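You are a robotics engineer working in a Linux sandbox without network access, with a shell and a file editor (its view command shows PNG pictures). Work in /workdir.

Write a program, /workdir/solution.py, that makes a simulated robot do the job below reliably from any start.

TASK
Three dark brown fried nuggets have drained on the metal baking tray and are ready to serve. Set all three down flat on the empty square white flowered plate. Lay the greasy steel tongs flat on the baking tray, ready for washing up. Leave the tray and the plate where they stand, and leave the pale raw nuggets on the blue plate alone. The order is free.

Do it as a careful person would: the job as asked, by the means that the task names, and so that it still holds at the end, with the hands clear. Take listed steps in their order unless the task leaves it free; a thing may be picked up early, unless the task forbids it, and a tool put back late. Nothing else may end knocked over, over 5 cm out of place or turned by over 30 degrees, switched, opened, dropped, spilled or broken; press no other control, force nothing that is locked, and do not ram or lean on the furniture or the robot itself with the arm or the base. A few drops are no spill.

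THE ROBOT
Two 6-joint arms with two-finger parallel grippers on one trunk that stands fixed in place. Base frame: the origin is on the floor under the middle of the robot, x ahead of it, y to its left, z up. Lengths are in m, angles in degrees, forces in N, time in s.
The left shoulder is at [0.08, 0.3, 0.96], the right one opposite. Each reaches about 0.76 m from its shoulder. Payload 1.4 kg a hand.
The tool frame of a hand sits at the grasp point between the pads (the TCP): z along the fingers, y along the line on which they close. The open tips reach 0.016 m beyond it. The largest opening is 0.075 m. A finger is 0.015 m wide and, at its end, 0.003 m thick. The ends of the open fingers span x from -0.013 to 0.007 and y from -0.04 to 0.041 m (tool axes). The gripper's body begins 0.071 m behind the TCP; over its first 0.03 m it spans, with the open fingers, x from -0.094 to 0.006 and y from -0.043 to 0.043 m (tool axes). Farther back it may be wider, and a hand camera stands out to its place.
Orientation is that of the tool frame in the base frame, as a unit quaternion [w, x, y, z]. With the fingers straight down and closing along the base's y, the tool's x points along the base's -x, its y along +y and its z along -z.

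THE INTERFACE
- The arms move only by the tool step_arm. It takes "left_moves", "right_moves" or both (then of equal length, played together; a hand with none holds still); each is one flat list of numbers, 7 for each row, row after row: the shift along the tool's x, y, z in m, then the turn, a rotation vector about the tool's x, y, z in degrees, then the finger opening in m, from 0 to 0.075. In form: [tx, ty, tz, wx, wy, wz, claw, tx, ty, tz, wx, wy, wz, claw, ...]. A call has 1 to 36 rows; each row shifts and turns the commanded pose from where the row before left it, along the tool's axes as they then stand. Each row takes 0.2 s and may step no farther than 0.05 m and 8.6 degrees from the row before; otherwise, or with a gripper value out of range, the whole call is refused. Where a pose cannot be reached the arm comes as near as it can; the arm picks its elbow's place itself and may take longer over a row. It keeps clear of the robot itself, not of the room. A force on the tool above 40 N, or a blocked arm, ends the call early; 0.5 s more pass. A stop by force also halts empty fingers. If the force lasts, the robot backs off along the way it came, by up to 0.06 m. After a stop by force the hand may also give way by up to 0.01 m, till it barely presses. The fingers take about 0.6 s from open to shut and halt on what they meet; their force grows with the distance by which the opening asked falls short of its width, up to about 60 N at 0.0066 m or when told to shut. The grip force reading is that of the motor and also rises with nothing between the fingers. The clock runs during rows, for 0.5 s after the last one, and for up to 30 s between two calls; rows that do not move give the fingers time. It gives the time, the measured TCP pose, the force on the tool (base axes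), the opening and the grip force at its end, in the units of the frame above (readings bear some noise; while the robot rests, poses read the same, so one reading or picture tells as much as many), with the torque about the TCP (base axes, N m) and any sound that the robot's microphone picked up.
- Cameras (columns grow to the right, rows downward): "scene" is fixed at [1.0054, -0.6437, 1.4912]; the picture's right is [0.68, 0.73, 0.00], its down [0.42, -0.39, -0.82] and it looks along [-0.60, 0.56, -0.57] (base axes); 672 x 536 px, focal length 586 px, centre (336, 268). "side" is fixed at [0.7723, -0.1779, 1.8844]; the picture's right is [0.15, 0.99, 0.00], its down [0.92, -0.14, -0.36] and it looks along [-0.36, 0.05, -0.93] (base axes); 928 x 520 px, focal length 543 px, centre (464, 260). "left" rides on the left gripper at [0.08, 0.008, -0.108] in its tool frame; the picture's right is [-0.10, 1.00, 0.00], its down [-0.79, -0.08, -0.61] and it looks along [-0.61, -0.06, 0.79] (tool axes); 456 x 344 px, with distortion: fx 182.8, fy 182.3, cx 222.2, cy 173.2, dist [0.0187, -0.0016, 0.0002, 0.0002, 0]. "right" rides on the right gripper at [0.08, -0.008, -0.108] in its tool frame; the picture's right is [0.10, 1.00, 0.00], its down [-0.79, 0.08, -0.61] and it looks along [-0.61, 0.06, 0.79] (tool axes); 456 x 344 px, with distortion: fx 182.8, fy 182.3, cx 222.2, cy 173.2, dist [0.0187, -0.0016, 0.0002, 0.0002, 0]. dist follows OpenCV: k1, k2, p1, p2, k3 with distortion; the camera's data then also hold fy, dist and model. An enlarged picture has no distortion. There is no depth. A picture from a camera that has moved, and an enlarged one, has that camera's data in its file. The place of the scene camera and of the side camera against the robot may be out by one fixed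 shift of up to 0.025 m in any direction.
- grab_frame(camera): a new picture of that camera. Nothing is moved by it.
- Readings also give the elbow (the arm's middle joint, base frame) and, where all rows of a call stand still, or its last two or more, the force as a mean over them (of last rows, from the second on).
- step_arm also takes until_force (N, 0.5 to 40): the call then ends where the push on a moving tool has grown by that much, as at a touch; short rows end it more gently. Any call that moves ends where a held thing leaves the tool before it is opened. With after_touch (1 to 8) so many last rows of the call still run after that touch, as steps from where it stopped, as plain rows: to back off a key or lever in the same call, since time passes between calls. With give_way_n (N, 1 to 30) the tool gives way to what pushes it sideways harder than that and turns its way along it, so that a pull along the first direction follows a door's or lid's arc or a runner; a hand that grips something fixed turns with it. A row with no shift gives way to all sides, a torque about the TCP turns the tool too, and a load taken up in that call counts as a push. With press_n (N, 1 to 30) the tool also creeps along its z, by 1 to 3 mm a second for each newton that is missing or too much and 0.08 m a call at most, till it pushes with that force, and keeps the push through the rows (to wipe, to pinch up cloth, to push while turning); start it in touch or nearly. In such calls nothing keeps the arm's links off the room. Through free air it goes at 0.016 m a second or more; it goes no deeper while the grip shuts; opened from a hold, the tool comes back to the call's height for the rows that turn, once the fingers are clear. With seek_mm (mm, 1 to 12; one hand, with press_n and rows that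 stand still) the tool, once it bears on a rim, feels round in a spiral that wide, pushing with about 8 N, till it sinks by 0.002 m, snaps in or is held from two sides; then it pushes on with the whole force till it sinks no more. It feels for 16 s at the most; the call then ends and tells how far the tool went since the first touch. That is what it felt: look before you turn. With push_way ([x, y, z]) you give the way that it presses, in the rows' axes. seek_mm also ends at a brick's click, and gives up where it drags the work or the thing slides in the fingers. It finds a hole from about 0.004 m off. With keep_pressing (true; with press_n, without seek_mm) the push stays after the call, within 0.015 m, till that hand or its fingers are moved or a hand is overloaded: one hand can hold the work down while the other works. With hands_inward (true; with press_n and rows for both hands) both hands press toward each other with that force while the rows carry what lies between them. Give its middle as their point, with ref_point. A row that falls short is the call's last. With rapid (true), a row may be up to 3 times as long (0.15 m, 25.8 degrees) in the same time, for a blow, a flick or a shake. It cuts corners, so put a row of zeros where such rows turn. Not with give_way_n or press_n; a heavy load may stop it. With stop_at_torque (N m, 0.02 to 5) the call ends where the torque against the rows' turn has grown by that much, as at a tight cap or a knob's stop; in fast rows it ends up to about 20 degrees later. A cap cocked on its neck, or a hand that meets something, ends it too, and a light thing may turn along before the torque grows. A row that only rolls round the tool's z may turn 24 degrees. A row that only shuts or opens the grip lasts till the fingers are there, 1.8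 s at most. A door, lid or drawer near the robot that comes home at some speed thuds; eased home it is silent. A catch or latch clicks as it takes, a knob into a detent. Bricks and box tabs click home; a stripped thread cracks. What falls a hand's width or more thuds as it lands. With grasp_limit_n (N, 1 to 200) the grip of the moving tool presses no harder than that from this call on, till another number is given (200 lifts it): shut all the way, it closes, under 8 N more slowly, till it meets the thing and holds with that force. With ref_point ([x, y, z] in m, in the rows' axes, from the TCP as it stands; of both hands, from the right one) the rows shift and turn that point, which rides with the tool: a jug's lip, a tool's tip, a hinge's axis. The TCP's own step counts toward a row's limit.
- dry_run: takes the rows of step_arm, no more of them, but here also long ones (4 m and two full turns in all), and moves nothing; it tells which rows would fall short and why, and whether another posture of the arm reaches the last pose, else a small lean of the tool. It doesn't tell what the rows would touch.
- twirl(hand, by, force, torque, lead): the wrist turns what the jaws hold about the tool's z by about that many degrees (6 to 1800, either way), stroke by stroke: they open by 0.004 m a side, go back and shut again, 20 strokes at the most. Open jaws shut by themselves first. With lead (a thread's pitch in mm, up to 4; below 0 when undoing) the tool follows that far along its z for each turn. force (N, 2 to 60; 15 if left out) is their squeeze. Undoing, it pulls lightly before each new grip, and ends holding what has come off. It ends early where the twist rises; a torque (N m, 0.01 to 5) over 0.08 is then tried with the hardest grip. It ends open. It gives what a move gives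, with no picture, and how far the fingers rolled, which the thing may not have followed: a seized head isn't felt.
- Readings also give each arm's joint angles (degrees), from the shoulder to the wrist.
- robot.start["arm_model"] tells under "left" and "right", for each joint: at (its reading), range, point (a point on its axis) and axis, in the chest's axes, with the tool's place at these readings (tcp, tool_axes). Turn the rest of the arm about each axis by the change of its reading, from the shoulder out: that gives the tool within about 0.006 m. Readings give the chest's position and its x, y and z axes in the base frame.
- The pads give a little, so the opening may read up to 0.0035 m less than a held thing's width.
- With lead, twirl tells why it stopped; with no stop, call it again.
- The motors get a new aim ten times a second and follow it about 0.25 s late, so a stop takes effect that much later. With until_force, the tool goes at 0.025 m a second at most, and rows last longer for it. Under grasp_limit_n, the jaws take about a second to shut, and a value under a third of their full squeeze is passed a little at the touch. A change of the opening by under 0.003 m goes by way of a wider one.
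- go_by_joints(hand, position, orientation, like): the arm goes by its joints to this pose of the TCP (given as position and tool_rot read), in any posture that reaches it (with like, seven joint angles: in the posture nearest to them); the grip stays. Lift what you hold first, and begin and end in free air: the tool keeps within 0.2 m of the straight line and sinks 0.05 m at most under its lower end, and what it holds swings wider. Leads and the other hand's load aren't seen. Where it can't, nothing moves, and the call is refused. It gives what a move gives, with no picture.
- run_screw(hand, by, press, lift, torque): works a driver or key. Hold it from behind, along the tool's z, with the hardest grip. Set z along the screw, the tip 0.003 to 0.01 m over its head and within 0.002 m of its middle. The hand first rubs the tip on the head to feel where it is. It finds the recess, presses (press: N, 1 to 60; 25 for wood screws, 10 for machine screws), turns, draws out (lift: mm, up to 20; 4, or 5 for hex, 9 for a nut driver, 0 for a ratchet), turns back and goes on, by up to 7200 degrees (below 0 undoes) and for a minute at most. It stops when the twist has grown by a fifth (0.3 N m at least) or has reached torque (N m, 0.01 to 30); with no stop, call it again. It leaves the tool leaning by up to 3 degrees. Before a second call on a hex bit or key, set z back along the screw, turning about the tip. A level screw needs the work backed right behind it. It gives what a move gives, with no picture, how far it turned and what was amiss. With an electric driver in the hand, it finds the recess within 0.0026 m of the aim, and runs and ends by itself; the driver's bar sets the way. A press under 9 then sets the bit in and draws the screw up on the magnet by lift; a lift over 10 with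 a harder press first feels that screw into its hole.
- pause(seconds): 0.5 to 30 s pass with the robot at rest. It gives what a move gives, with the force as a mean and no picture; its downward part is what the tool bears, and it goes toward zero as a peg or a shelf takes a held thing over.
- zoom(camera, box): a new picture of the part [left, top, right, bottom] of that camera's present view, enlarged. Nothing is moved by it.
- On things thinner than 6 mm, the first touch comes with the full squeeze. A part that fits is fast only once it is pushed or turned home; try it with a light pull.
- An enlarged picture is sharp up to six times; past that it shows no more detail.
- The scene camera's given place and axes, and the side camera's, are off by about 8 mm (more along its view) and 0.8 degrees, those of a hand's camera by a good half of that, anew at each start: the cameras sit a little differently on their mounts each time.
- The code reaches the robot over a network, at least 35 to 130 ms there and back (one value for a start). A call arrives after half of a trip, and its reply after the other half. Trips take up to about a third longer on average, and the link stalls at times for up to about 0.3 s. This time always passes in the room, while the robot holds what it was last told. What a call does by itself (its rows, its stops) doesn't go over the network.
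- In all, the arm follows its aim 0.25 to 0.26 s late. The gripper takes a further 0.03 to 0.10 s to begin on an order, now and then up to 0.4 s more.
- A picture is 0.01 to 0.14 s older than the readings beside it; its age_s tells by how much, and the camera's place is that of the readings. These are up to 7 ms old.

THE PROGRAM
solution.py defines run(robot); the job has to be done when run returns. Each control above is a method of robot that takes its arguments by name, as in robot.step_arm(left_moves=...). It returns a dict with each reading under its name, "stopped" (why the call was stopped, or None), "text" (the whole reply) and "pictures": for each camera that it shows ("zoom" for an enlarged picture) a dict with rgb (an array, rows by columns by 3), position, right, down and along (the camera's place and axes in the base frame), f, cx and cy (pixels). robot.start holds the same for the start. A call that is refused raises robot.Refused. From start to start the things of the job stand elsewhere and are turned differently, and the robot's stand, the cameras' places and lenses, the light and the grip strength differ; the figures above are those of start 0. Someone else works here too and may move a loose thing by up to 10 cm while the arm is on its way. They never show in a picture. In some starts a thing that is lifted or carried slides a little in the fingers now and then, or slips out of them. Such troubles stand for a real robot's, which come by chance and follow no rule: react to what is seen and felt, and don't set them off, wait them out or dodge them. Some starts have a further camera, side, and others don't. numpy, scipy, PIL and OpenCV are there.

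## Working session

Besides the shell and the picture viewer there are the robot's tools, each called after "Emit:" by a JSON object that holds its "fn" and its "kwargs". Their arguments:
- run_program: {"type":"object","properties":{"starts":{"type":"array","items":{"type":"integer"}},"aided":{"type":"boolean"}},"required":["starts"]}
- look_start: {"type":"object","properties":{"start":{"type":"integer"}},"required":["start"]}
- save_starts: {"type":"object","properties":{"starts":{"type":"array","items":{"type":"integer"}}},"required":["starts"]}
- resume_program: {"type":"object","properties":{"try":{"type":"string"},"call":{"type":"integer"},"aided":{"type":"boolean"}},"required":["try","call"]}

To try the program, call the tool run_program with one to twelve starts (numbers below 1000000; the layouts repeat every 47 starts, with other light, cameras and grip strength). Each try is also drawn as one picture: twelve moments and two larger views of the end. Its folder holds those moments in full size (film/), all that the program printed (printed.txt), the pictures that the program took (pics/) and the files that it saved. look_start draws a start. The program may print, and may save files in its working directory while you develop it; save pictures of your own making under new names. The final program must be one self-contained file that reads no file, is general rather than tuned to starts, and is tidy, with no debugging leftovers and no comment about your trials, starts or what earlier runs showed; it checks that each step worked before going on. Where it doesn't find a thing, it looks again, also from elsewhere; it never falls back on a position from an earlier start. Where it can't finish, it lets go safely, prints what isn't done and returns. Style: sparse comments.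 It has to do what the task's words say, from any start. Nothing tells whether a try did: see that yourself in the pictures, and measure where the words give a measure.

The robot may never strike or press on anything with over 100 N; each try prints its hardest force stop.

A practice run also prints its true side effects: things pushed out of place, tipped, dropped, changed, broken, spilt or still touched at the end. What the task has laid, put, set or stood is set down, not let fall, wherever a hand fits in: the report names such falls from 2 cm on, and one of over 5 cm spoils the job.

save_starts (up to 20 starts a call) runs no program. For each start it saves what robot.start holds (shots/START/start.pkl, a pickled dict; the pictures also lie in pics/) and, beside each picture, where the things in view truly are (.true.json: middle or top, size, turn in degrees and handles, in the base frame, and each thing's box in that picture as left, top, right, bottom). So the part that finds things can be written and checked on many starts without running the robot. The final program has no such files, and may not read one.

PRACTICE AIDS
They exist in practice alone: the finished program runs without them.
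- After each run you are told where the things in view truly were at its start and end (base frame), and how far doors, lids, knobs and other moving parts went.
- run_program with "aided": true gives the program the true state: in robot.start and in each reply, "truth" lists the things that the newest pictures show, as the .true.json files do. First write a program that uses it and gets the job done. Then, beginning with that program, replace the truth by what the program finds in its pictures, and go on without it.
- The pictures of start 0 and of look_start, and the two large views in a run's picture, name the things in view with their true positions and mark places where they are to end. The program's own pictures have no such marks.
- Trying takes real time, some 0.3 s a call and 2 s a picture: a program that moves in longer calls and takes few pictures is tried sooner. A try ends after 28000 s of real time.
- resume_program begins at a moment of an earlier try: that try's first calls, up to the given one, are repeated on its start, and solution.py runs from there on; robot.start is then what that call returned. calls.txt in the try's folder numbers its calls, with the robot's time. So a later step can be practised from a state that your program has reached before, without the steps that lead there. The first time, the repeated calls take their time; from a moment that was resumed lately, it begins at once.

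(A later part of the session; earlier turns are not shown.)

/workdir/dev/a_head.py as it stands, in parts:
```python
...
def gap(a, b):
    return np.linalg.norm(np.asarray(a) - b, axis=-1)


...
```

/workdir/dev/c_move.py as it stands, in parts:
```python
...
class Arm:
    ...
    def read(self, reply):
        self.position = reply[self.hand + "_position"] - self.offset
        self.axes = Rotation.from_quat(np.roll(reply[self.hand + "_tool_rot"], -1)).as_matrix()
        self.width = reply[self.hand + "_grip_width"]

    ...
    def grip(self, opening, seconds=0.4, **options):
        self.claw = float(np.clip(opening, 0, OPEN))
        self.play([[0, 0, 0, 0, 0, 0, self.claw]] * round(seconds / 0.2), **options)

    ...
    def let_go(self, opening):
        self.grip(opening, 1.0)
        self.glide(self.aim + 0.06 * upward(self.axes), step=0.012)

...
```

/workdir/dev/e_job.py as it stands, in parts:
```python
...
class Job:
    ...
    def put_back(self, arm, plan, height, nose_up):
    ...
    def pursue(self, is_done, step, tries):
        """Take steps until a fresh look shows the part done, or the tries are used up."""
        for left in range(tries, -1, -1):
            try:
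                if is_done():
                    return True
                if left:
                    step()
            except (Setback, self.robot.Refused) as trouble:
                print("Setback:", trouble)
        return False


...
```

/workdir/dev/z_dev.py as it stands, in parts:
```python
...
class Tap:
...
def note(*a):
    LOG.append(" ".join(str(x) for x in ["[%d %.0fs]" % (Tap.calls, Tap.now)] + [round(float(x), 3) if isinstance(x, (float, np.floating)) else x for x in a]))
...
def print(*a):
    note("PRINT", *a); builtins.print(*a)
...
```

View /workdir/runs/033_start525112/film.png

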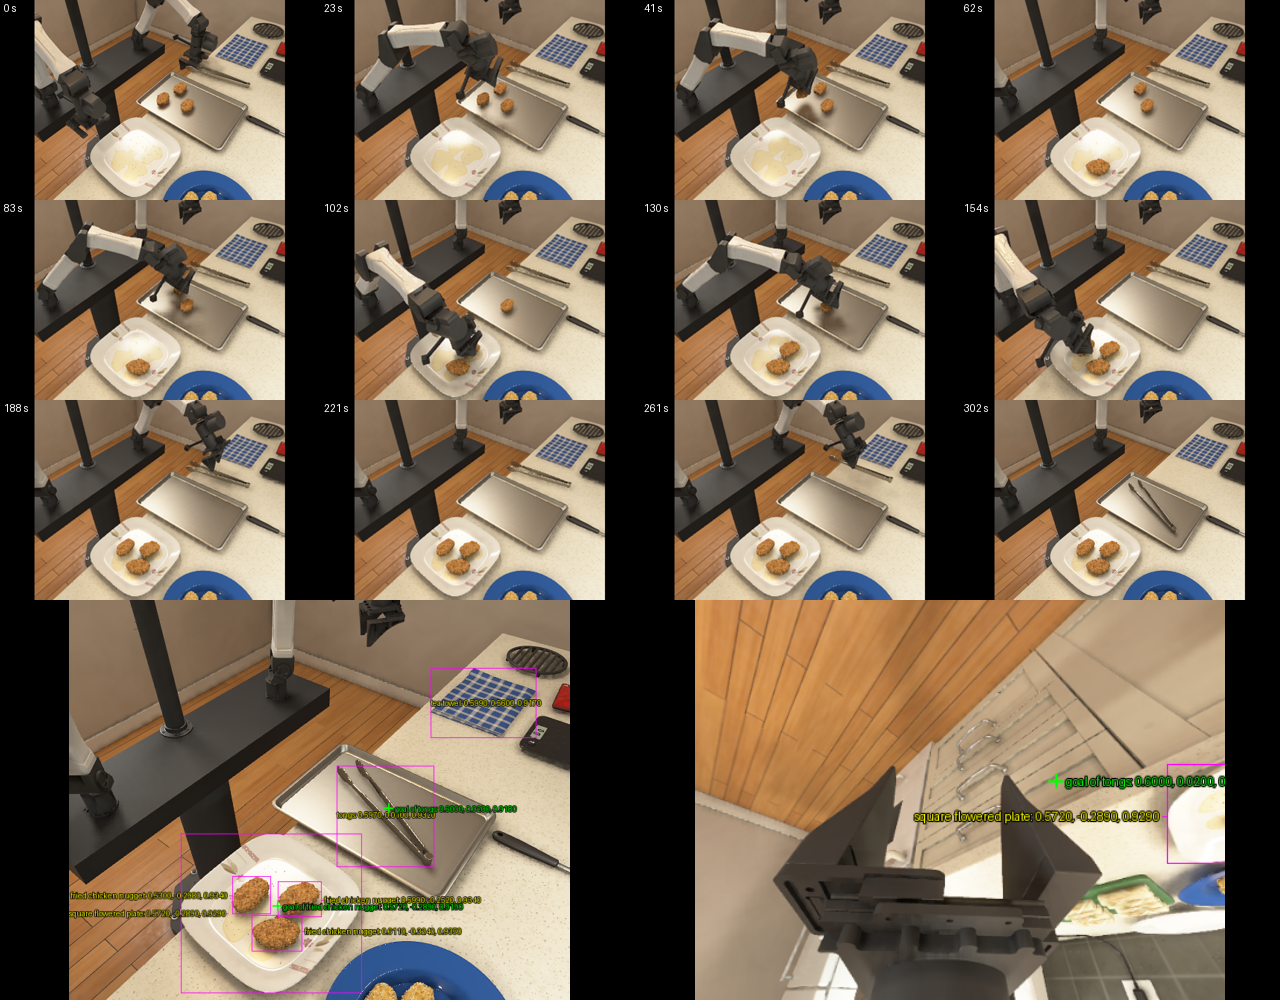

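View /tmp/ends033.png

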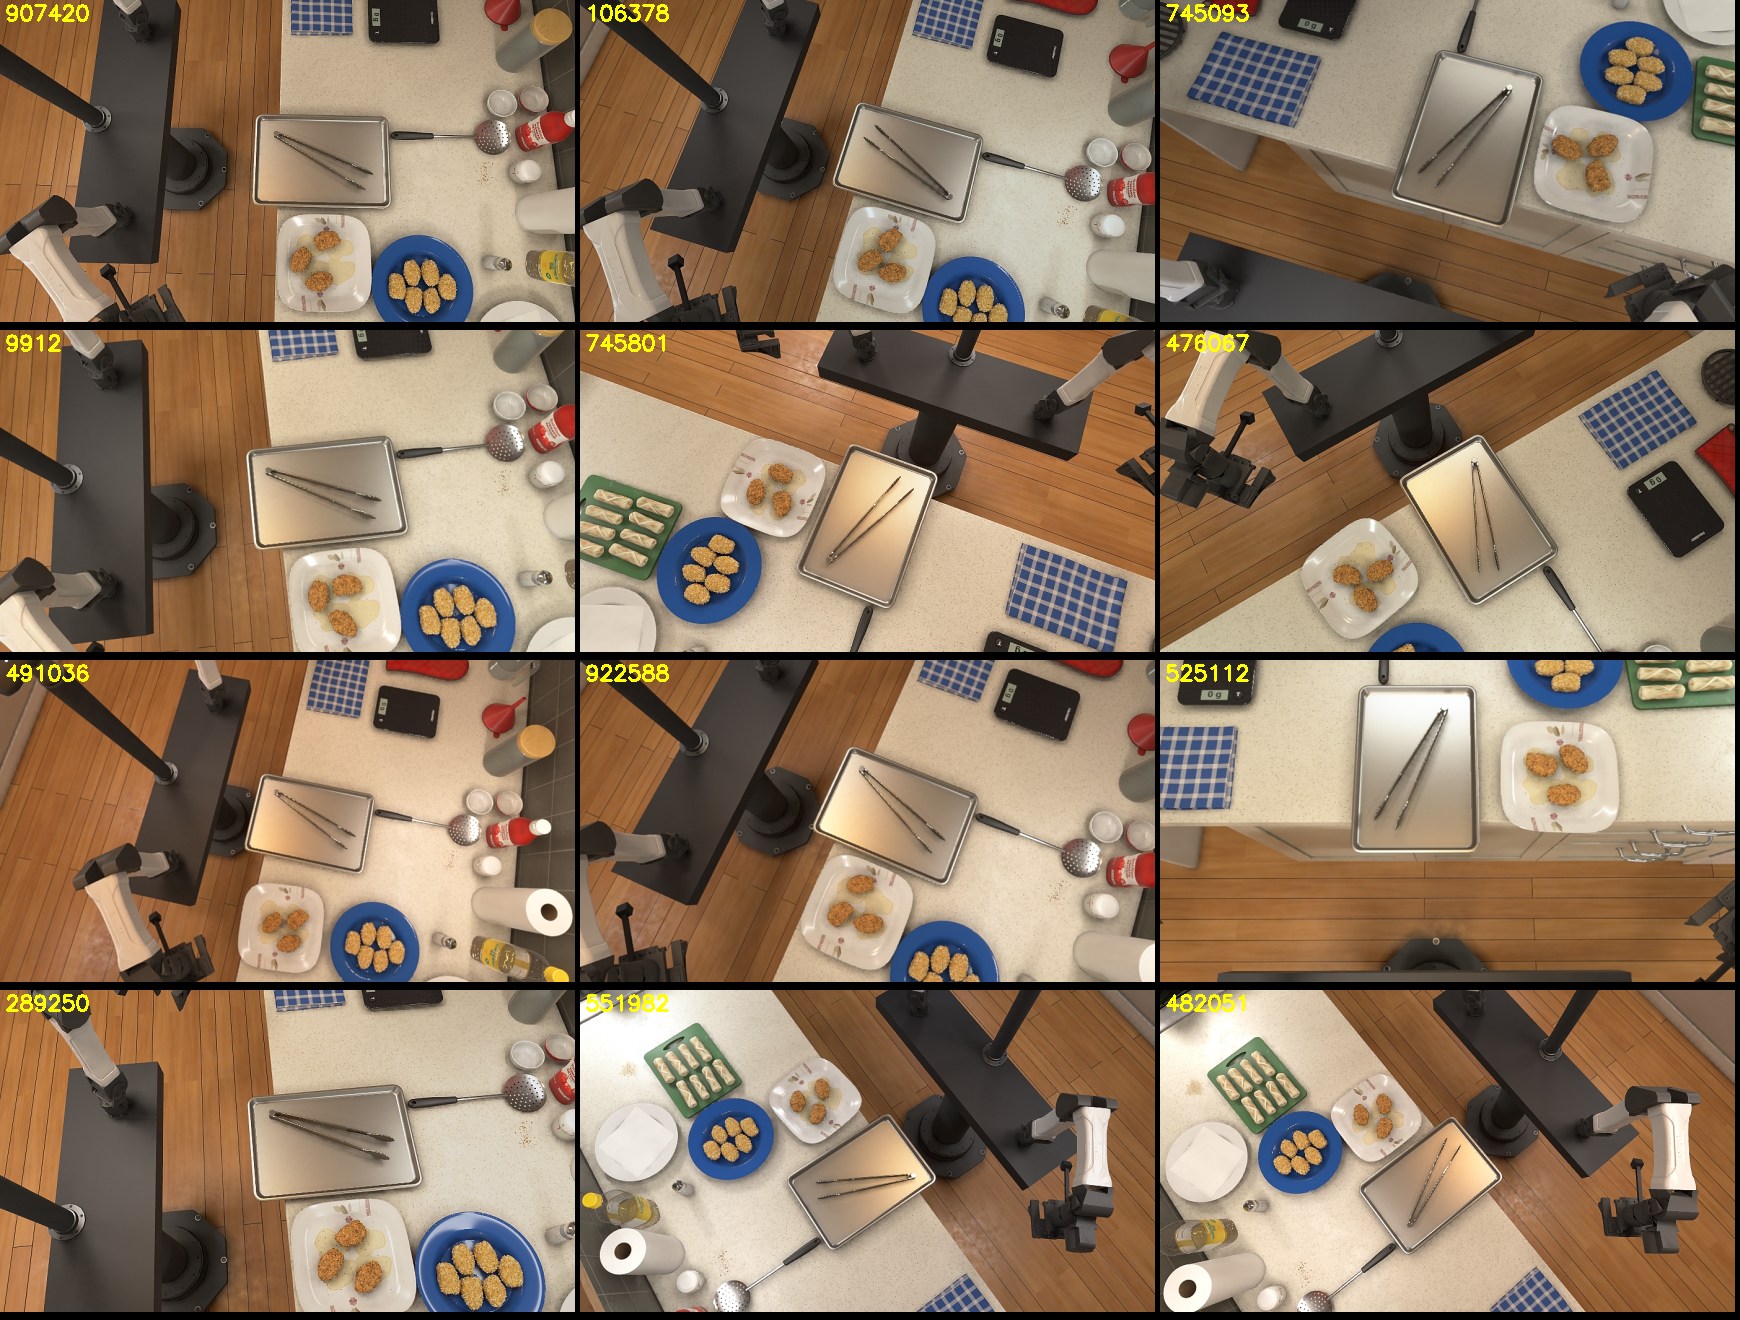

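```bash
cd /workdir/dev; cp ../solution.py final_032.py; cat z_dev.py | head -90; cat build.py
```

```text
# ---- dev tail
import pickle, time
np.set_printoptions(precision=3, suppress=True, linewidth=200, legacy="1.25")
class Tap:
    last = None; truth = None; kept = []; calls = 0; now = 0
    def __init__(s, robot):
        s.r = robot; s.start = dict(robot.start); s.Refused = robot.Refused; Tap.me = s
        s.start["pictures"] = {k: v for k, v in s.start["pictures"].items() if k not in HIDE}
        Tap.truth = robot.start.get("truth")
    def __getattr__(s, name):
        def call(**kw):
            out = getattr(s.r, name)(**kw); Tap.last = out; Tap.calls += 1
            Tap.now = out.get("time_s", Tap.now)
            if out.get("truth"): Tap.truth = out["truth"]
            return out
        return call
def note(*a):
    LOG.append(" ".join(str(x) for x in ["[%d %.0fs]" % (Tap.calls, Tap.now)] + [round(float(x), 3) if isinstance(x, (float, np.floating)) else x for x in a]))
LOG = []
import builtins
def print(*a):
    note("PRINT", *a); builtins.print(*a)
def keep(view, arm, camera=None, shift=None):
    pic = list(Tap.last["pictures"].values())[0]
    d = dict(call=Tap.calls, pic={k: v for k, v in pic.items()}, clear=view.clear, truth=Tap.last.get("truth"), tag=getattr(Tap, "tag", ""))
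    if arm: d.update(shift=arm.axes @ arm.lens_shift, hand=arm.hand, position=arm.position + arm.offset, axes=arm.axes, width=arm.width)
    else: d.update(shift=shift.copy(), tag=camera + ("_zoom" if "zoom" in Tap.last["pictures"] else ""), clear=None)
    Tap.tag = ""; Tap.kept.append(d)
def note_tongs(camera, rough, tongs, tray):
    note("TONGS", camera, "rough %.2f" % rough.score, local(tray, tongs.xy), tongs.yaw, tongs.score, "margin", tongs_margins(tray, tongs.xy, tongs.yaw))
    for t in true_things("tongs"):
        for r in true_things("baking tray"):
            r = Thing(np.array(r["centre"][:2]), wrap(r["yaw"], 180), 1); c = np.array(t["centre"][:2]) - 0.01 * way(t["yaw"] + 90)
            note("   true", local(r, c), t["yaw"], "tilt", t["tilt"], t["size"], t["foot_top_z"], "margin", tongs_margins(r, c, t["yaw"]))
def true_things(name):
    return [t for t in Tap.truth or [] if t["name"] == name]
def note_scene(sc, offset):
    note("SCENE tray", sc.tray.xy, sc.tray.yaw, sc.tray.score, "plate", sc.plate.xy, sc.plate.yaw, sc.plate.score, "offset", [a.offset for a in sc.arms])
    note("   nuggets on plate frame", [(local(sc.plate, n.xy), round(n.yaw), round(n.score, 2)) for n in sc.nuggets])
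    for p in true_things("square flowered plate"):
        pl = Thing(np.array(p["centre"][:2]), sc.plate.yaw + wrap(p["yaw"] - sc.plate.yaw, 90), 1)
        note("   true", [(local(pl, t["centre"][:2]), t["centre"][2], t["yaw"], t["tilt"]) for t in true_things("fried chicken nugget")])
def note_plan(p, sc):
    if p: note("PLAN", p.arm.hand, p.cost, "pick", p.pick, p.pick_angles, "skew", round(wrap(p.pick_angles[0] - p.thing.yaw, 180)), "place", p.place, p.place_angles, "grip at", local(p.thing, p.pick[:2])[0])
    else: note("PLAN none")
def spy(tag, arm):
    if not SPY: return
    Tap.tag = tag; arm.look(); Tap.tag = ""
    ts = [t for t in Tap.last.get("truth") or [] if t["name"] in ("fried chicken nugget", "tongs")]
    if ts:
        t = min(ts, key=lambda t: gap(t["centre"], arm.position + arm.offset))
        note("  spy", tag, "true - read TCP", (t["centre"] - arm.position - arm.offset) * 1000, "yaw", t["yaw"], "tilt", t["tilt"], "z", t["foot_top_z"])
def provoke(arm):
    Tap.step = getattr(Tap, "step", -1) + 1
    if Tap.step in PROVOKE:
        arm.grip(0, 0.6, grasp_limit_n=PROVOKE[Tap.step]); arm.grip(0, 1.2, grasp_limit_n=200); note("provoked", arm.width)
PROVOKE = {}
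_run = run
def run(robot):
    t0 = time.process_time()
    try:
        (PROBE or _run)(Tap(robot))
    finally:
        note("END cpu", time.process_time() - t0)
        open("log.txt", "w").write("\n".join(LOG) + "\n")
        pickle.dump(Tap.kept, open("kept.pkl", "wb"))
HIDE = ()
SPY = False
PROBE = None
import sys,re
parts=''.join(open('/workdir/dev/'+f).read() for f in ('a_head.py','b_see.py','b_tongs.py','c_move.py','d_plan.py','e_job.py'))
if sys.argv[1:]==['final']:
    out=''.join(l for l in parts.splitlines(True) if not l.rstrip().endswith('#dev'))
else:
    out=parts+open('/workdir/dev/z_dev.py').read()+''.join((open('/workdir/dev/'+a).read() if a.endswith('.py') else a)+'\n' for a in sys.argv[1:])
compile(out,'solution.py','exec')
open('/workdir/solution.py','w').write(out);print(len(out.splitlines()),'lines')
```

```bash
cd /workdir/dev; python3 - <<'E'
s=open('z_dev.py').read()
s=s.replace('''            if out.get("truth"): Tap.truth = out["truth"]
''','''            if out.get("truth"): Tap.truth = out["truth"]
            if name == "step_arm" and FORCES:
                h = "left" if "left_moves" in kw else "right"
                note("   F", h, np.array(out[h + "_position"]), np.array(out[h + "_force"]), "w", out[h + "_grip_width"], "rows", len(kw[h + "_moves"]) // 7, out["stopped"] or "")
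''').replace("PROBE = None","PROBE = None\nFORCES = True")
open('z_dev.py','w').write(s)
E
python3 build.py
```

```text
1464 lines
```

Emit:
{"fn": "run_program", "kwargs": {"starts": [525112], "aided": true}}

```text
start 525112: the program ran to its end; ended at 285 s after 178 calls; force stops 0; side effects: none; picture: runs/034_start525112/film.png
truly, at the start (base frame, m): fried chicken nugget middle [0.49, -0.03, 0.934], turned -90.0 degrees; nugget plate top [0.573, -0.29, 0.919], turned 177.0 degrees; fried chicken nugget middle [0.51, 0.07, 0.933], turned -90.0 degrees; fried chicken nugget middle [0.59, 0.0, 0.933], turned -90.0 degrees; tongs middle [0.595, 0.253, 0.928], turned -173.0 degrees; baking sheet top [0.6, 0.02, 0.918], turned 0.0 degrees; square flowered plate middle [0.573, -0.29, 0.929], turned 177.0 degrees; tea towel middle [0.599, 0.56, 0.917]; baking tray middle [0.6, 0.02, 0.923], turned 0.0 degrees; left cupboard door middle [0.522, 0.295, 0.513], turned to 0.0 degrees (shut 0.0, open 108.0); kitchen scale tare button middle [0.769, 0.425, 0.933], slid to -0.0 (shut 0.0, open 0.002)
truly, at the end (base frame, m): fried chicken nugget middle [0.616, -0.326, 0.935], turned -152.0 degrees; nugget plate top [0.573, -0.29, 0.919], turned 177.0 degrees; fried chicken nugget middle [0.599, -0.25, 0.934], turned -115.0 degrees; fried chicken nugget middle [0.531, -0.298, 0.934], turned -114.0 degrees; tongs middle [0.596, 0.017, 0.932], turned 156.0 degrees; baking sheet top [0.6, 0.02, 0.918], turned 0.0 degrees; tea towel middle [0.599, 0.56, 0.917]; square flowered plate middle [0.573, -0.29, 0.929], turned 177.0 degrees
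truly, parts that move: left cupboard door turns from 0 (shut) to 108 (open) degrees: 0 at the start, 0 to 0 on the way, 0 at the end; kitchen scale tare button slides from 0 (shut) to 2 (open) mm: -0 at the start, -0 to -0 on the way, -0 at the end; right cupboard door turns from 0 (shut) to 108 (open) degrees: 0 at the start, 0 to 0 on the way, 0 at the end
Setback: the right hand was stopped: stopped in row 4 (right hand): the held thing left the tool; the commanded pose is now the measured one
Done: the nuggets are on the plate and the tongs on the tray.
```

```bash
cd /workdir; d=runs/034_start525112; grep -n "PRINT" -B14 -A22 $d/log.txt | cut -c1-210 | head -60; echo ......; tail -62 $d/log.txt | cut -c1-170 | grep -v "marks\|MARK" | head -70
```

```text
116-[80 136s]    F right [0.595 0.003 0.939] [-4.4 -2.1  1.2] w 0.075 rows 2 
117-[80 136s]   settled 1 [-3.256 -2.331 -7.124] [ 0.137 -1.206  0.841] aim [ -1.925  -3.487 -12.   ]
118-[81 140s]    F right [0.597 0.003 0.936] [-1.4 -0.8  1.8] w 0.045 rows 8 
119-[81 140s] width 0.045
120-[82 142s]    F right [0.591 0.001 0.977] [5.2 2.2 1. ] w 0.043 rows 6 
121-[82 142s]   settled 0 [ 0.123  0.31  -0.1  ] [-0.048 -0.106 -0.213] aim [ 0. -0.  0.]
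122-[83 143s]    F right [ 0.581 -0.047  0.974] [7.9 3.1 2. ] w 0.043 rows 4 
123-[84 144s]    F right [ 0.57  -0.1    0.975] [12.4  2.7  0.6] w 0.043 rows 4 
124-[85 146s]    F right [ 0.561 -0.148  0.977] [10.2  1.8  2.1] w 0.043 rows 4 
125-[86 147s]    F right [ 0.557 -0.17   0.981] [-10.2  -0.3  -3.5] w 0.023 rows 4 stopped in row 4 (right hand): the held thing left the tool; the commanded pose is now the measured one
126-[86 147s]   STOPPED stopped in row 4 (right hand): the held thing left the tool; the commanded pose is now the measured one []
127-[87 149s]    F right [ 0.557 -0.168  0.981] [-3.9 -0.6 -1.4] w 0.0 rows 9 
128-[88 151s]    F right [ 0.557 -0.168  0.981] [-3.2  0.2 -1. ] w 0.061 rows 5 
129-[89 153s]    F right [ 0.547 -0.162  1.033] [ 1.2 -0.8 -1. ] w 0.061 rows 7 
130:[89 153s] PRINT Setback: the right hand was stopped: stopped in row 4 (right hand): the held thing left the tool; the commanded pose is now the measured one
131-[90 160s]    F right [ 0.235 -0.503  1.015] [-2.8  4.  -3.7] w 0.075 rows 28 
132-[91 160s] view [] side Thing(xy=array([0.616, 0.024]), yaw=0.400892721898936, score=0.6505513191223145, lift=0.0)
133-[91 160s] SCENE tray [0.616 0.024] 0.401 0.651 plate [ 0.589 -0.286] -2.744 0.701 offset [array([-0.012, -0.   ,  0.   ]), array([-0.012, -0.003, -0.005])]
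134-[91 160s]    nuggets on plate frame [(array([-0.032,  0.077]), 87, 0.92), (array([ 0.046, -0.034]), 38, 0.91), (array([0.025, 0.039]), 68, 0.89)]
135-[91 160s]    true [(array([ 0.044, -0.034]), 0.935, -151.0, 0), (array([0.026, 0.041]), 0.934, -115.0, 0), (array([-0.031,  0.078]), 0.936, -96.0, 11)]
136-[91 160s] PLAN right 1.134 pick [ 0.56  -0.208  0.946] [103.077  12.    -12.   ] skew 16 place [ 0.544 -0.296  0.942] [80.   12.   -7.53] grip at -0.002
137-[92 169s]    F right [ 0.538 -0.213  1.02 ] [7.9 2.3 3.7] w 0.075 rows 32 
138-[93 171s]    F right [ 0.538 -0.212  0.987] [-4.9 -0.4 -2.6] w 0.075 rows 3 
139-[94 172s]    F right [ 0.538 -0.213  0.989] [-1.3 -0.1 -1.4] w 0.075 rows 2 
140-[94 172s]   settled 1 [-0.165 -0.533  0.81 ] [ 0.197  0.03  -0.132] aim [ 0.135 -2.033  2.31 ]
141-[95 172s] seen [-0.002  0.007 -0.008] 0.978 1
142-[96 173s]    F right [ 0.536 -0.205  0.976] [ 4.5 -0.1  0.9] w 0.075 rows 2 
143-[97 174s]    F right [ 0.536 -0.205  0.98 ] [ 1.2 -0.9 -0.2] w 0.075 rows 2 
144-[97 174s]   settled 1 [-0.463 -1.552  2.001] [-0.14  -0.129 -0.405] aim [-0.763 -1.852  6.401]
145-[98 174s] seen [ 0.     0.001 -0.001] 0.979 1
146-[99 176s]    F right [ 0.539 -0.205  0.964] [ 2.7  0.6 -0.7] w 0.075 rows 4 
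147-[99 176s]   settled 0 [ 0.672 -0.175 -1.799] [0.228 0.063 0.187] aim [-1.227 -3.404  8.402]
148-[100 178s]    F right [ 0.546 -0.204  0.942] [2.8 0.9 4.4] w 0.075 rows 6 
149-[101 179s]    F right [ 0.546 -0.204  0.942] [-9.3 -1.5  3. ] w 0.075 rows 3 
150-[102 180s]    F right [ 0.546 -0.204  0.941] [-10.8  -2.3   5.3] w 0.075 rows 2 
151-[102 180s]   settled 1 [  0.319   0.908 -13.899] [0.436 0.093 0.651] aim [  1.084  -2.564 -12.   ]
152-[103 184s]    F right [ 0.547 -0.204  0.937] [0.  0.  6.9] w 0.042 rows 8 
--
250-[169 268s]    F left [0.585 0.024 0.945] [-1.8  1.7 -0.9] w 0.011 rows 2 
251-[170 268s]    F left [0.584 0.024 0.945] [ 6.4 -3.2  1.3] w 0.011 rows 2 
252-[171 270s]    F left [0.58  0.026 0.946] [ 6.1 -2.8  2.3] w 0.011 rows 2 
253-[171 270s]   settled 2 [ 0.095  0.699 -4.544] [-0.049 -0.321  0.144] aim [-10.062   6.007  -2.672]
254-[172 272s]    F left [0.579 0.034 0.945] [-1.2  1.  -0.7] w 0.067 rows 5 
255-[173 274s]    F left [0.57  0.034 0.991] [-3.1  2.  -1.6] w 0.067 rows 7 
256-[174 274s]    F left [0.57  0.033 1.016] [-7.3  4.6 -2.2] w 0.067 rows 2 
257-[175 280s]    F left [0.231 0.505 1.023] [-3.1 -4.2 -3.8] w 0.075 rows 22 
258-[176 280s] view [] side Thing(xy=array([0.616, 0.023]), yaw=0.32704248480512205, score=0.6490091681480408, lift=0.0)
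259-[177 280s] TONGS side rough 0.64 [0.001 0.007] 156.376 0.582 margin [0.033 0.023 0.027 0.055]
260-[178 280s] view [] side Thing(xy=array([0.616, 0.023]), yaw=0.35220186279669224, score=0.6447760462760925, lift=0.0)
261-[178 280s] SCENE tray [0.616 0.023] 0.352 0.645 plate [ 0.589 -0.285] -2.857 0.735 offset [array([0.006, 0.002, 0.003]), array([-0.014,  0.005, -0.012])]
262-[178 280s]    nuggets on plate frame [(array([-0.04, -0.01]), 73, 0.91), (array([0.026, 0.039]), 68, 0.9), (array([ 0.046, -0.034]), 38, 0.89)]
263-[178 280s]    true [(array([ 0.045, -0.034]), 0.935, -152.0, 0), (array([0.024, 0.041]), 0.934, -115.0, 0), (array([-0.042, -0.01 ]), 0.934, -114.0, 0)]
264:[178 280s] PRINT Done: the nuggets are on the plate and the tongs on the tray.
265-[178 280s] END cpu 47.924
......
[139 247s]    F left [0.573 0.242 0.995] [ 3.6  0.3 -1.5] w 0.011 rows 3 
[139 247s]   stretch [-1.971 -4.67  -9.524] [ 6.062 -1.407 12.876]
[140 247s] still [0.001 0.   ] 0.644 0.65 yaw -0.015
[142 249s]    F left [0.57  0.216 0.993] [-4.9  1.4 -2. ] w 0.011 rows 3 
[142 249s]   stretch [ 2.259 -1.64  -6.949] [ 8.321 -3.047  5.927]
[143 249s] still [0.001 0.   ] 0.642 0.65 yaw -0.014
[145 250s]    F left [0.575 0.191 0.985] [-10.    2.7  -5.9] w 0.011 rows 3 
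[145 250s]   stretch [-1.612 -0.41   1.727] [ 6.709 -3.458  7.654]
[146 250s] still [-0.  0.] 0.649 0.65 yaw 0.001
[148 252s]    F left [0.574 0.166 0.988] [-7.6  3.2 -3.3] w 0.011 rows 3 
[148 252s]   stretch [0.118 0.82  0.102] [ 6.827 -2.638  7.756]
[149 252s] still [0.001 0.   ] 0.591 0.65 yaw -0.021
[151 254s]    F left [0.576 0.144 0.989] [-0.1 -1.3 -1.1] w 0.011 rows 3 
[151 254s]   stretch [-0.653 -0.05  -0.622] [ 6.175 -2.688  7.134]
[152 254s] still [0.001 0.   ] 0.559 0.65 yaw -0.002
[154 256s]    F left [0.576 0.121 0.989] [-5.6  2.9 -2.5] w 0.011 rows 3 
[154 256s]   stretch [ 0.177 -0.12   0.554] [ 6.352 -2.809  7.688]
[155 256s] still [ 0.001 -0.   ] 0.497 0.65 yaw -0.028
[155 256s] anew [0. 0.] 0.488
[157 258s]    F left [0.578 0.097 0.99 ] [-7.3  3.8 -4.2] w 0.011 rows 3 
[157 258s]   stretch [-0.894  0.61  -0.471] [ 5.458 -2.199  7.217]
[158 258s] still [ 0.001 -0.   ] 0.49 0.65 yaw -0.039
[158 258s] anew [0. 0.] 0.481
[160 260s]    F left [0.577 0.074 0.99 ] [-11.9   6.6  -6.2] w 0.011 rows 3 
[160 260s]   stretch [ 1.036 -0.361  0.105] [ 6.494 -2.56   7.322]
[161 260s] still [0.001 0.   ] 0.481 0.65 yaw -0.013
[161 260s] anew [0. 0.] 0.474
[163 262s]    F left [0.581 0.051 0.992] [-9.   5.3 -5.3] w 0.011 rows 3 
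[163 262s]   stretch [-1.635 -0.431 -0.419] [ 4.859 -2.99   6.903]
[164 262s] still [0.001 0.   ] 0.525 0.65 yaw -0.007
[166 264s]    F left [0.581 0.028 0.993] [-11.9   6.6  -5.6] w 0.011 rows 3 
[166 264s]   stretch [-0.605 -0.801 -0.744] [ 4.254 -3.791  6.159]
[167 264s] still [0.001 0.   ] 0.521 0.65 yaw -0.005
[167 264s]   settled 0 [-0.605 -0.801 -0.744] [-0.219 -0.192  0.154] aim [ 4.859 -2.99   6.903]
[167 264s] width 0.011
[168 266s]    F left [0.586 0.023 0.945] [10.  -4.   2.3] w 0.011 rows 8 
[169 268s]    F left [0.585 0.024 0.945] [-1.8  1.7 -0.9] w 0.011 rows 2 
[170 268s]    F left [0.584 0.024 0.945] [ 6.4 -3.2  1.3] w 0.011 rows 2 
[171 270s]    F left [0.58  0.026 0.946] [ 6.1 -2.8  2.3] w 0.011 rows 2 
[171 270s]   settled 2 [ 0.095  0.699 -4.544] [-0.049 -0.321  0.144] aim [-10.062   6.007  -2.672]
[172 272s]    F left [0.579 0.034 0.945] [-1.2  1.  -0.7] w 0.067 rows 5 
[173 274s]    F left [0.57  0.034 0.991] [-3.1  2.  -1.6] w 0.067 rows 7 
[174 274s]    F left [0.57  0.033 1.016] [-7.3  4.6 -2.2] w 0.067 rows 2 
[175 280s]    F left [0.231 0.505 1.023] [-3.1 -4.2 -3.8] w 0.075 rows 22 
[176 280s] view [] side Thing(xy=array([0.616, 0.023]), yaw=0.32704248480512205, score=0.6490091681480408, lift=0.0)
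[177 280s] TONGS side rough 0.64 [0.001 0.007] 156.376 0.582 margin [0.033 0.023 0.027 0.055]
[178 280s] view [] side Thing(xy=array([0.616, 0.023]), yaw=0.35220186279669224, score=0.6447760462760925, lift=0.0)
[178 280s] SCENE tray [0.616 0.023] 0.352 0.645 plate [ 0.589 -0.285] -2.857 0.735 offset [array([0.006, 0.002, 0.003]), array([-0.014,  0.005, -0.012])]
[178 280s]    nuggets on plate frame [(array([-0.04, -0.01]), 73, 0.91), (array([0.026, 0.039]), 68, 0.9), (array([ 0.046, -0.034]), 38, 0.89)]
[178 280s]    true [(array([ 0.045, -0.034]), 0.935, -152.0, 0), (array([0.024, 0.041]), 0.934, -115.0, 0), (array([-0.042, -0.01 ]), 0.934, -114.0, 0)]
[178 280s] PRINT Done: the nuggets are on the plate and the tongs on the tray.
[178 280s] END cpu 47.924
```

```bash
cd /workdir; cat > solution.py <<'E'
import numpy as np, cv2
def show(tag, r):
    print(tag, r["time_s"], np.round(r["left_position"], 4), np.round(r["left_tool_rot"], 3), r["left_force"], r["left_ft_torque"], r["left_grip_width"], r["left_grip_force"], r.get("stopped"))
    for t in r.get("truth") or []:
        if t["name"] == "tongs": print("   ", t["centre"], t["yaw"], t["tilt"], t["foot_top_z"])
def run(robot):
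    show("start", robot.start)
    show("look", robot.grab_frame(camera="left"))
    show("pause", robot.pause(seconds=0.5))
    for _ in range(2):
        show("open", robot.step_arm(left_moves=[0, 0, 0, 0, 0, 0, 0.066] * 5))
    show("look", robot.grab_frame(camera="left"))
E
```

```text
(no output)
```

Emit:
{"fn": "resume_program", "kwargs": {"try": "033_start525112", "call": 124, "aided": true}}

```text
start 525112: the program crashed; ended at 213 s after 1 calls; force stops 0; side effects: tongs is still touched; tongs/arm is still touched; picture: runs/035_start525112/film.png
truly, at the start (base frame, m): fried chicken nugget middle [0.49, -0.03, 0.934], turned -90.0 degrees; nugget plate top [0.573, -0.29, 0.919], turned 177.0 degrees; fried chicken nugget middle [0.51, 0.07, 0.933], turned -90.0 degrees; fried chicken nugget middle [0.59, 0.0, 0.933], turned -90.0 degrees; tongs middle [0.595, 0.253, 0.928], turned -173.0 degrees; baking sheet top [0.6, 0.02, 0.918], turned 0.0 degrees; square flowered plate middle [0.573, -0.29, 0.929], turned 177.0 degrees; tea towel middle [0.599, 0.56, 0.917]; baking tray middle [0.6, 0.02, 0.923], turned 0.0 degrees; left cupboard door middle [0.522, 0.295, 0.513], turned to 0.0 degrees (shut 0.0, open 108.0); kitchen scale tare button middle [0.769, 0.425, 0.933], slid to -0.0 (shut 0.0, open 0.002)
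truly, at the end (base frame, m): fried chicken nugget middle [0.61, -0.325, 0.935], turned -152.0 degrees; nugget plate top [0.572, -0.289, 0.919], turned 178.0 degrees; fried chicken nugget middle [0.599, -0.25, 0.934], turned -112.0 degrees; fried chicken nugget middle [0.531, -0.3, 0.934], turned -99.0 degrees; tongs middle [0.6, 0.263, 0.933], turned -177.0 degrees; baking sheet top [0.6, 0.02, 0.918], turned 0.0 degrees; baking tray middle [0.6, 0.02, 0.923], turned 0.0 degrees; kitchen scale tare button middle [0.769, 0.425, 0.933], slid to -0.0 (shut 0.0, open 0.002); tea towel middle [0.599, 0.56, 0.917]; kitchen scale middle [0.855, 0.48, 0.923], turned -90.0 degrees; square flowered plate middle [0.572, -0.289, 0.929], turned 178.0 degrees; skimmer middle [0.98, 0.1, 0.923], turned 0.0 degrees; left cupboard door middle [0.522, 0.295, 0.513], turned to 0.0 degrees (shut 0.0, open 108.0)
truly, parts that move: left cupboard door turns from 0 (shut) to 108 (open) degrees: 0 at the start, 0 to 0 on the way, 0 at the end; kitchen scale tare button slides from 0 (shut) to 2 (open) mm: -0 at the start, -0 to -0 on the way, -0 at the end; right cupboard door turns from 0 (shut) to 108 (open) degrees: 0 at the start, 0 to 0 on the way, 0 at the end
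start 212.5 [0.579  0.2583 0.9434] [ 0.381 -0.081  0.921  0.029] [-4.7, 0.9, 0.7] [0.05, -0.38, 0.0] 0.0115 54.3 None
    [0.6, 0.263, 0.933] -177.0 3 [0.909, 0.956]
Traceback (most recent call last):
  File "solution.py", line 8, in run
    show("look", robot.grab_frame(camera="left"))
    ~~~~^^^^^^^^^^^^^^^^^^^^^^^^^^^^^^^^^^^^^^^^^
  File "solution.py", line 3, in show
    print(tag, r["time_s"], np.round(r["left_position"], 4), np.round(r["left_tool_rot"], 3), r["left_force"], r["left_ft_torque"], r["left_grip_width"], r["left_grip_force"], r.get("stopped"))
               ~^^^^^^^^^^
KeyError: 'time_s'
```

```bash
cd /workdir; cat > solution.py <<'E'
import numpy as np, cv2
def show(tag, r):
    if "time_s" in r:
        print(tag, r["time_s"], np.round(r["left_position"], 4), np.round(r["left_tool_rot"], 3), r["left_force"], r["left_ft_torque"], r["left_grip_width"], r["left_grip_force"], r.get("stopped"))
    for t in r.get("truth") or []:
        if t["name"] == "tongs": print("   ", t["centre"], t["yaw"], t["tilt"], t["foot_top_z"])
def run(robot):
    show("start", robot.start)
    for _ in range(2):
        show("open", robot.step_arm(left_moves=[0, 0, 0, 0, 0, 0, 0.066] * 5))
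    show("look", robot.grab_frame(camera="left"))
E
```

```text
(no output)
```

Emit:
{"fn": "resume_program", "kwargs": {"try": "033_start525112", "call": 124, "aided": true}}

```text
start 525112: the program ran to its end; ended at 216 s after 3 calls; force stops 0; side effects: none; picture: runs/036_start525112/film.png
truly, at the start (base frame, m): fried chicken nugget middle [0.49, -0.03, 0.934], turned -90.0 degrees; nugget plate top [0.573, -0.29, 0.919], turned 177.0 degrees; fried chicken nugget middle [0.51, 0.07, 0.933], turned -90.0 degrees; fried chicken nugget middle [0.59, 0.0, 0.933], turned -90.0 degrees; tongs middle [0.595, 0.253, 0.928], turned -173.0 degrees; baking sheet top [0.6, 0.02, 0.918], turned 0.0 degrees; square flowered plate middle [0.573, -0.29, 0.929], turned 177.0 degrees; tea towel middle [0.599, 0.56, 0.917]; baking tray middle [0.6, 0.02, 0.923], turned 0.0 degrees; left cupboard door middle [0.522, 0.295, 0.513], turned to 0.0 degrees (shut 0.0, open 108.0); kitchen scale tare button middle [0.769, 0.425, 0.933], slid to -0.0 (shut 0.0, open 0.002)
truly, at the end (base frame, m): fried chicken nugget middle [0.61, -0.325, 0.935], turned -152.0 degrees; nugget plate top [0.572, -0.289, 0.919], turned 178.0 degrees; fried chicken nugget middle [0.599, -0.25, 0.934], turned -112.0 degrees; fried chicken nugget middle [0.531, -0.3, 0.934], turned -99.0 degrees; tongs middle [0.598, 0.251, 0.928], turned -173.0 degrees; baking sheet top [0.6, 0.02, 0.918], turned 0.0 degrees; baking tray middle [0.6, 0.02, 0.923], turned 0.0 degrees; kitchen scale tare button middle [0.769, 0.425, 0.933], slid to -0.0 (shut 0.0, open 0.002); tea towel middle [0.599, 0.56, 0.917]; kitchen scale middle [0.855, 0.48, 0.923], turned -90.0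 degrees; square flowered plate middle [0.572, -0.289, 0.929], turned 178.0 degrees; left cupboard door middle [0.522, 0.295, 0.513], turned to 0.0 degrees (shut 0.0, open 108.0); skimmer middle [0.98, 0.1, 0.923], turned 0.0 degrees
truly, parts that move: left cupboard door turns from 0 (shut) to 108 (open) degrees: 0 at the start, 0 to 0 on the way, 0 at the end; kitchen scale tare button slides from 0 (shut) to 2 (open) mm: -0 at the start, -0 to -0 on the way, -0 at the end
start 212.5 [0.579  0.2583 0.9434] [ 0.381 -0.081  0.921  0.029] [-4.7, 0.9, 0.7] [0.05, -0.38, 0.0] 0.0115 54.3 None
    [0.6, 0.263, 0.933] -177.0 3 [0.909, 0.956]
open 214.5 [0.5742 0.2613 0.9385] [ 0.366 -0.083  0.926  0.035] [-4.3, 2.0, 0.8] [0.03, -0.08, -0.01] 0.0654 0.1 None
    [0.598, 0.251, 0.928] -173.0 1 [0.91, 0.945]
open 216.1 [0.5742 0.2613 0.9385] [ 0.366 -0.083  0.926  0.035] [-4.2, 0.5, 2.1] [-0.03, -0.09, -0.02] 0.0653 0.0 None
    [0.598, 0.251, 0.928] -173.0 1 [0.91, 0.945]
    [0.598, 0.251, 0.928] -173.0 1 [0.91, 0.945]
```

```bash
cd /workdir; cp dev/final_032.py solution.py; python3 - <<'E'
import cv2,numpy as np
d='/workdir/runs/033_start525112/pics/'
ims=[cv2.resize(cv2.imread(d+f),None,fx=1.5,fy=1.5) for f in ('142_left.png','145_left.png')]
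cv2.imwrite('/tmp/pair.png',np.hstack(ims))
E
```

```text
(no output)
```

View /tmp/pair.png

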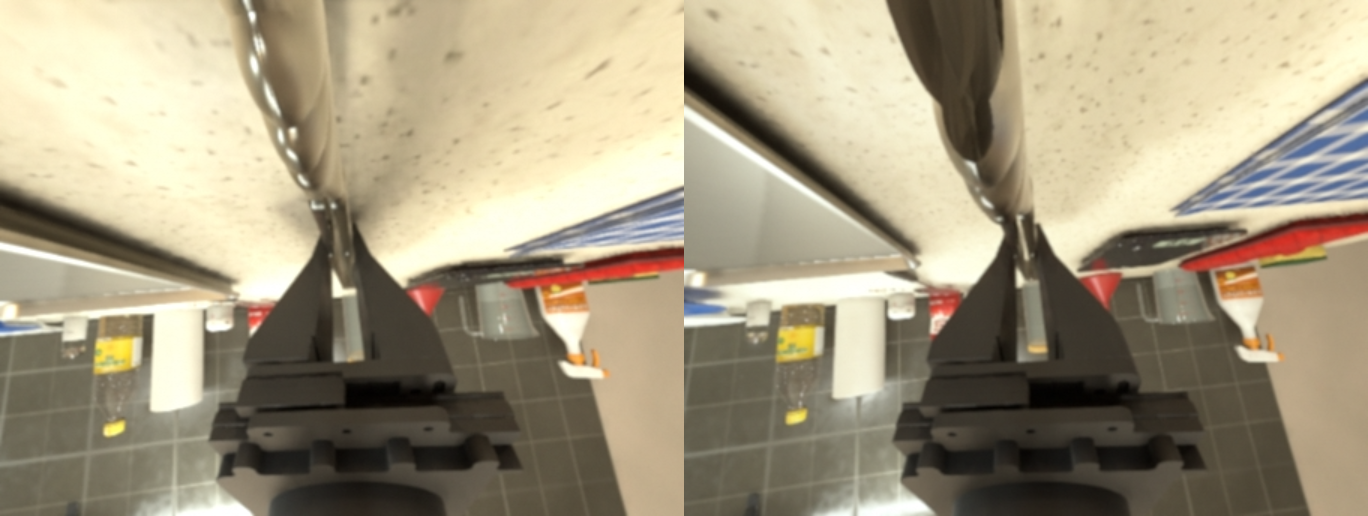

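```bash
cd /workdir/dev; grep -n "def let_go" -A6 c_move.py; grep -n "def carry" -A34 e_job.py; head -12 a_head.py; grep -n "provoke" *.py | grep -v good_ | head
```

```text
194:    def let_go(self, opening):
195-        self.grip(opening, 1.0)
196-        self.glide(self.aim + 0.06 * upward(self.axes), step=0.012)
197-
198-    def rise(self, height):
199-        if self.position[2] < height - 0.01:
200-            self.glide(at(self.aim[:2], height))
153:    def carry(self, plan, opening, transfer, retreat):
154-        """Run the transfer of a gripped thing; if that fails on the way, put it back, going by the retreat pose."""
155-        arm = plan.arm
156-        higher = (arm.position - plan.pick) * UP
157-        # The fingers hang a little short along their heading, and the lower the farther the arm reaches.
158-        droop = at(0.008 * (way(plan.place_angles[0]) - way(plan.pick_angles[0])),
159-                   0.02 * (arm.span(plan.place[:2]) - arm.span(plan.pick[:2])))
160-        plan = plan._replace(pick=plan.pick + higher, place=plan.place + higher + droop)
161-        self.lost_hold = False
162-        try:
163-            transfer(arm, plan)
164-        except Setback:
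165-            if gap(arm.position, plan.place) > 0.018:
166-                arm.grip(0, 1.8)
167-                self.lost_hold = arm.width < 0.002
168-                if not self.lost_hold:
169-                    self.put_back(arm, plan, *retreat)
170-            raise
171-        finally:
172-            arm.let_go(opening)
173-
174-    def put_back(self, arm, plan, height, nose_up):
175-        heading, angles = angles_of(arm.axes)[0], plan.pick_angles + [0, nose_up, 0]
176-        if gap(arm.position[:2], plan.pick[:2]) > 0.01 or abs(heading - angles[0]) > 3:
177-            arm.lift(at(arm.position[:2], plan.pick[2] + height), np.r_[heading, angles[1:]])
178-            spy("way", arm)  #dev
179-            arm.ferry(plan.pick + height * UP, angles)
180-        arm.sink(plan.pick, plan.pick_angles, 3)
181-        spy("laid", arm)  #dev
182-
183-    def transfer_nugget(self, arm, plan):
184-        arm.lift(plan.pick + CARRY * UP, plan.pick_angles)
185-        spy("up", arm)  #dev
186-        arm.ferry(plan.place + CARRY * UP, plan.place_angles)
187-        onto_plate = plate_radius(self.scene.plate, plan.goal.xy) < PLATE_OUTER
"""Serve three fried nuggets from the baking tray onto the square plate, then lay the tongs on the tray."""
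import itertools
from collections import namedtuple

import cv2
import numpy as np
from scipy import fft
from scipy.optimize import least_squares
from scipy.spatial.transform import Rotation

# Heights and sizes (m). Sizes are half-extents.
COUNTER = 0.914
e_job.py:315:            provoke(arm)  #dev
p3.py:18:            arm.grip(0, 0.6, grasp_limit_n=n); note("provoked", n, arm.width); spy("weak", arm)
z_dev.py:58:def provoke(arm):
z_dev.py:61:        arm.grip(0, 0.6, grasp_limit_n=PROVOKE[Tap.step]); arm.grip(0, 1.2, grasp_limit_n=200); note("provoked", arm.width)
```

```bash
cd /workdir/dev; python3 - <<'E'
def sub(f,a,b):
    s=open(f).read(); assert s.count(a)==1,(f,a); open(f,'w').write(s.replace(a,b))
sub('a_head.py','from collections import namedtuple\n','from collections import namedtuple\nfrom contextlib import suppress\n')
sub('c_move.py','''    def let_go(self, opening):
        self.grip(opening, 1.0)
''','''    def let_go(self, opening):
        """Open and draw up. A stop by force halts the fingers, which are then told again."""
        try:
            self.grip(opening, 1.0)
        except Setback:
            self.grip(opening, 1.0)
''')
sub('e_job.py','''        except Setback:
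            if gap(arm.position, plan.place) > 0.018:
                arm.grip(0, 1.8)
                self.lost_hold = arm.width < 0.002
                if not self.lost_hold:
                    self.put_back(arm, plan, *retreat)
            raise
''','''        except Exception:
            for _ in range(3):
                if not self.lost_hold and gap([plan.pick, plan.place], arm.position).min() > 0.018:
                    with suppress(Setback):
                        self.put_back(arm, plan, *retreat)
            raise
''')
sub('e_job.py','''    def put_back(self, arm, plan, height, nose_up):
''','''    def put_back(self, arm, plan, height, nose_up):
        arm.grip(0, 1.8)
        self.lost_hold = arm.width < 0.002
        if self.lost_hold:
            return
''')
sub('e_job.py','except (Setback, self.robot.Refused) as trouble:','except (Setback, self.robot.Refused, ValueError, cv2.error) as trouble:')
sub('z_dev.py','FORCES = True','FORCES = False')
E
sed -n 300,325p e_job.py; python3 build.py SPY=True "PROVOKE={3:2}"
```

```text
        across = way(tongs.yaw + 90)
        aside = (seen.xy + rot2(seen.yaw - tongs.yaw) @ (plan.pick[:2] - tongs.xy) - plan.pick[:2]) @ across
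        note("hover", local(tongs, seen.xy), wrap(seen.yaw - tongs.yaw), seen.score, aside, fit_tongs.rest)  #dev
        if seen.score < 0.3 or abs(aside) > 0.015:
            raise Setback("the tongs are not where they were")
        self.line_up(arm, at(aside * across, 0.4 * (tongs.lift + seen.lift)))
        return plan

    def transfer_tongs(self, arm, plan):
        """Carry the tongs low and in short stretches, watching that they neither tip nor drag the tray along."""
        nose_up = np.array([0, 25 * overhang(plan), 0])
        over = plan.place + TONGS_CARRY * UP, plan.place_angles + nose_up
        Tap.tag = "held"  #dev
        view = arm.look()
        marks = tail_marks(view, arm.position, plan.pick_angles[0], TONGS_HALF - overhang(plan))
        Tap.kept[-1].update(overhang=overhang(plan), pick=plan.pick + arm.offset, angles=plan.pick_angles)  #dev
        arm.lift(plan.pick + TONGS_CARRY * UP, plan.pick_angles + nose_up)
        for position, angles in arm.stretches(*over, 0.035, TONGS_HALF + overhang(plan)):
            provoke(arm)  #dev
            Tap.tag = "way"  #dev
            before, view = view, arm.look()
            if self.tongs_carried <= 4 and marks_jumped(marks, before, view):
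                raise Setback("the tongs have slid in the fingers")
            arm.shift(position, angles, 0.015)
            note("  stretch", (position - arm.position) * 1000, (arm.aim - arm.position) * 1000)  #dev
            if np.linalg.norm(self.shift_of(self.scene.tray)) > 0.004 * self.tongs_carried:
1474 lines
```

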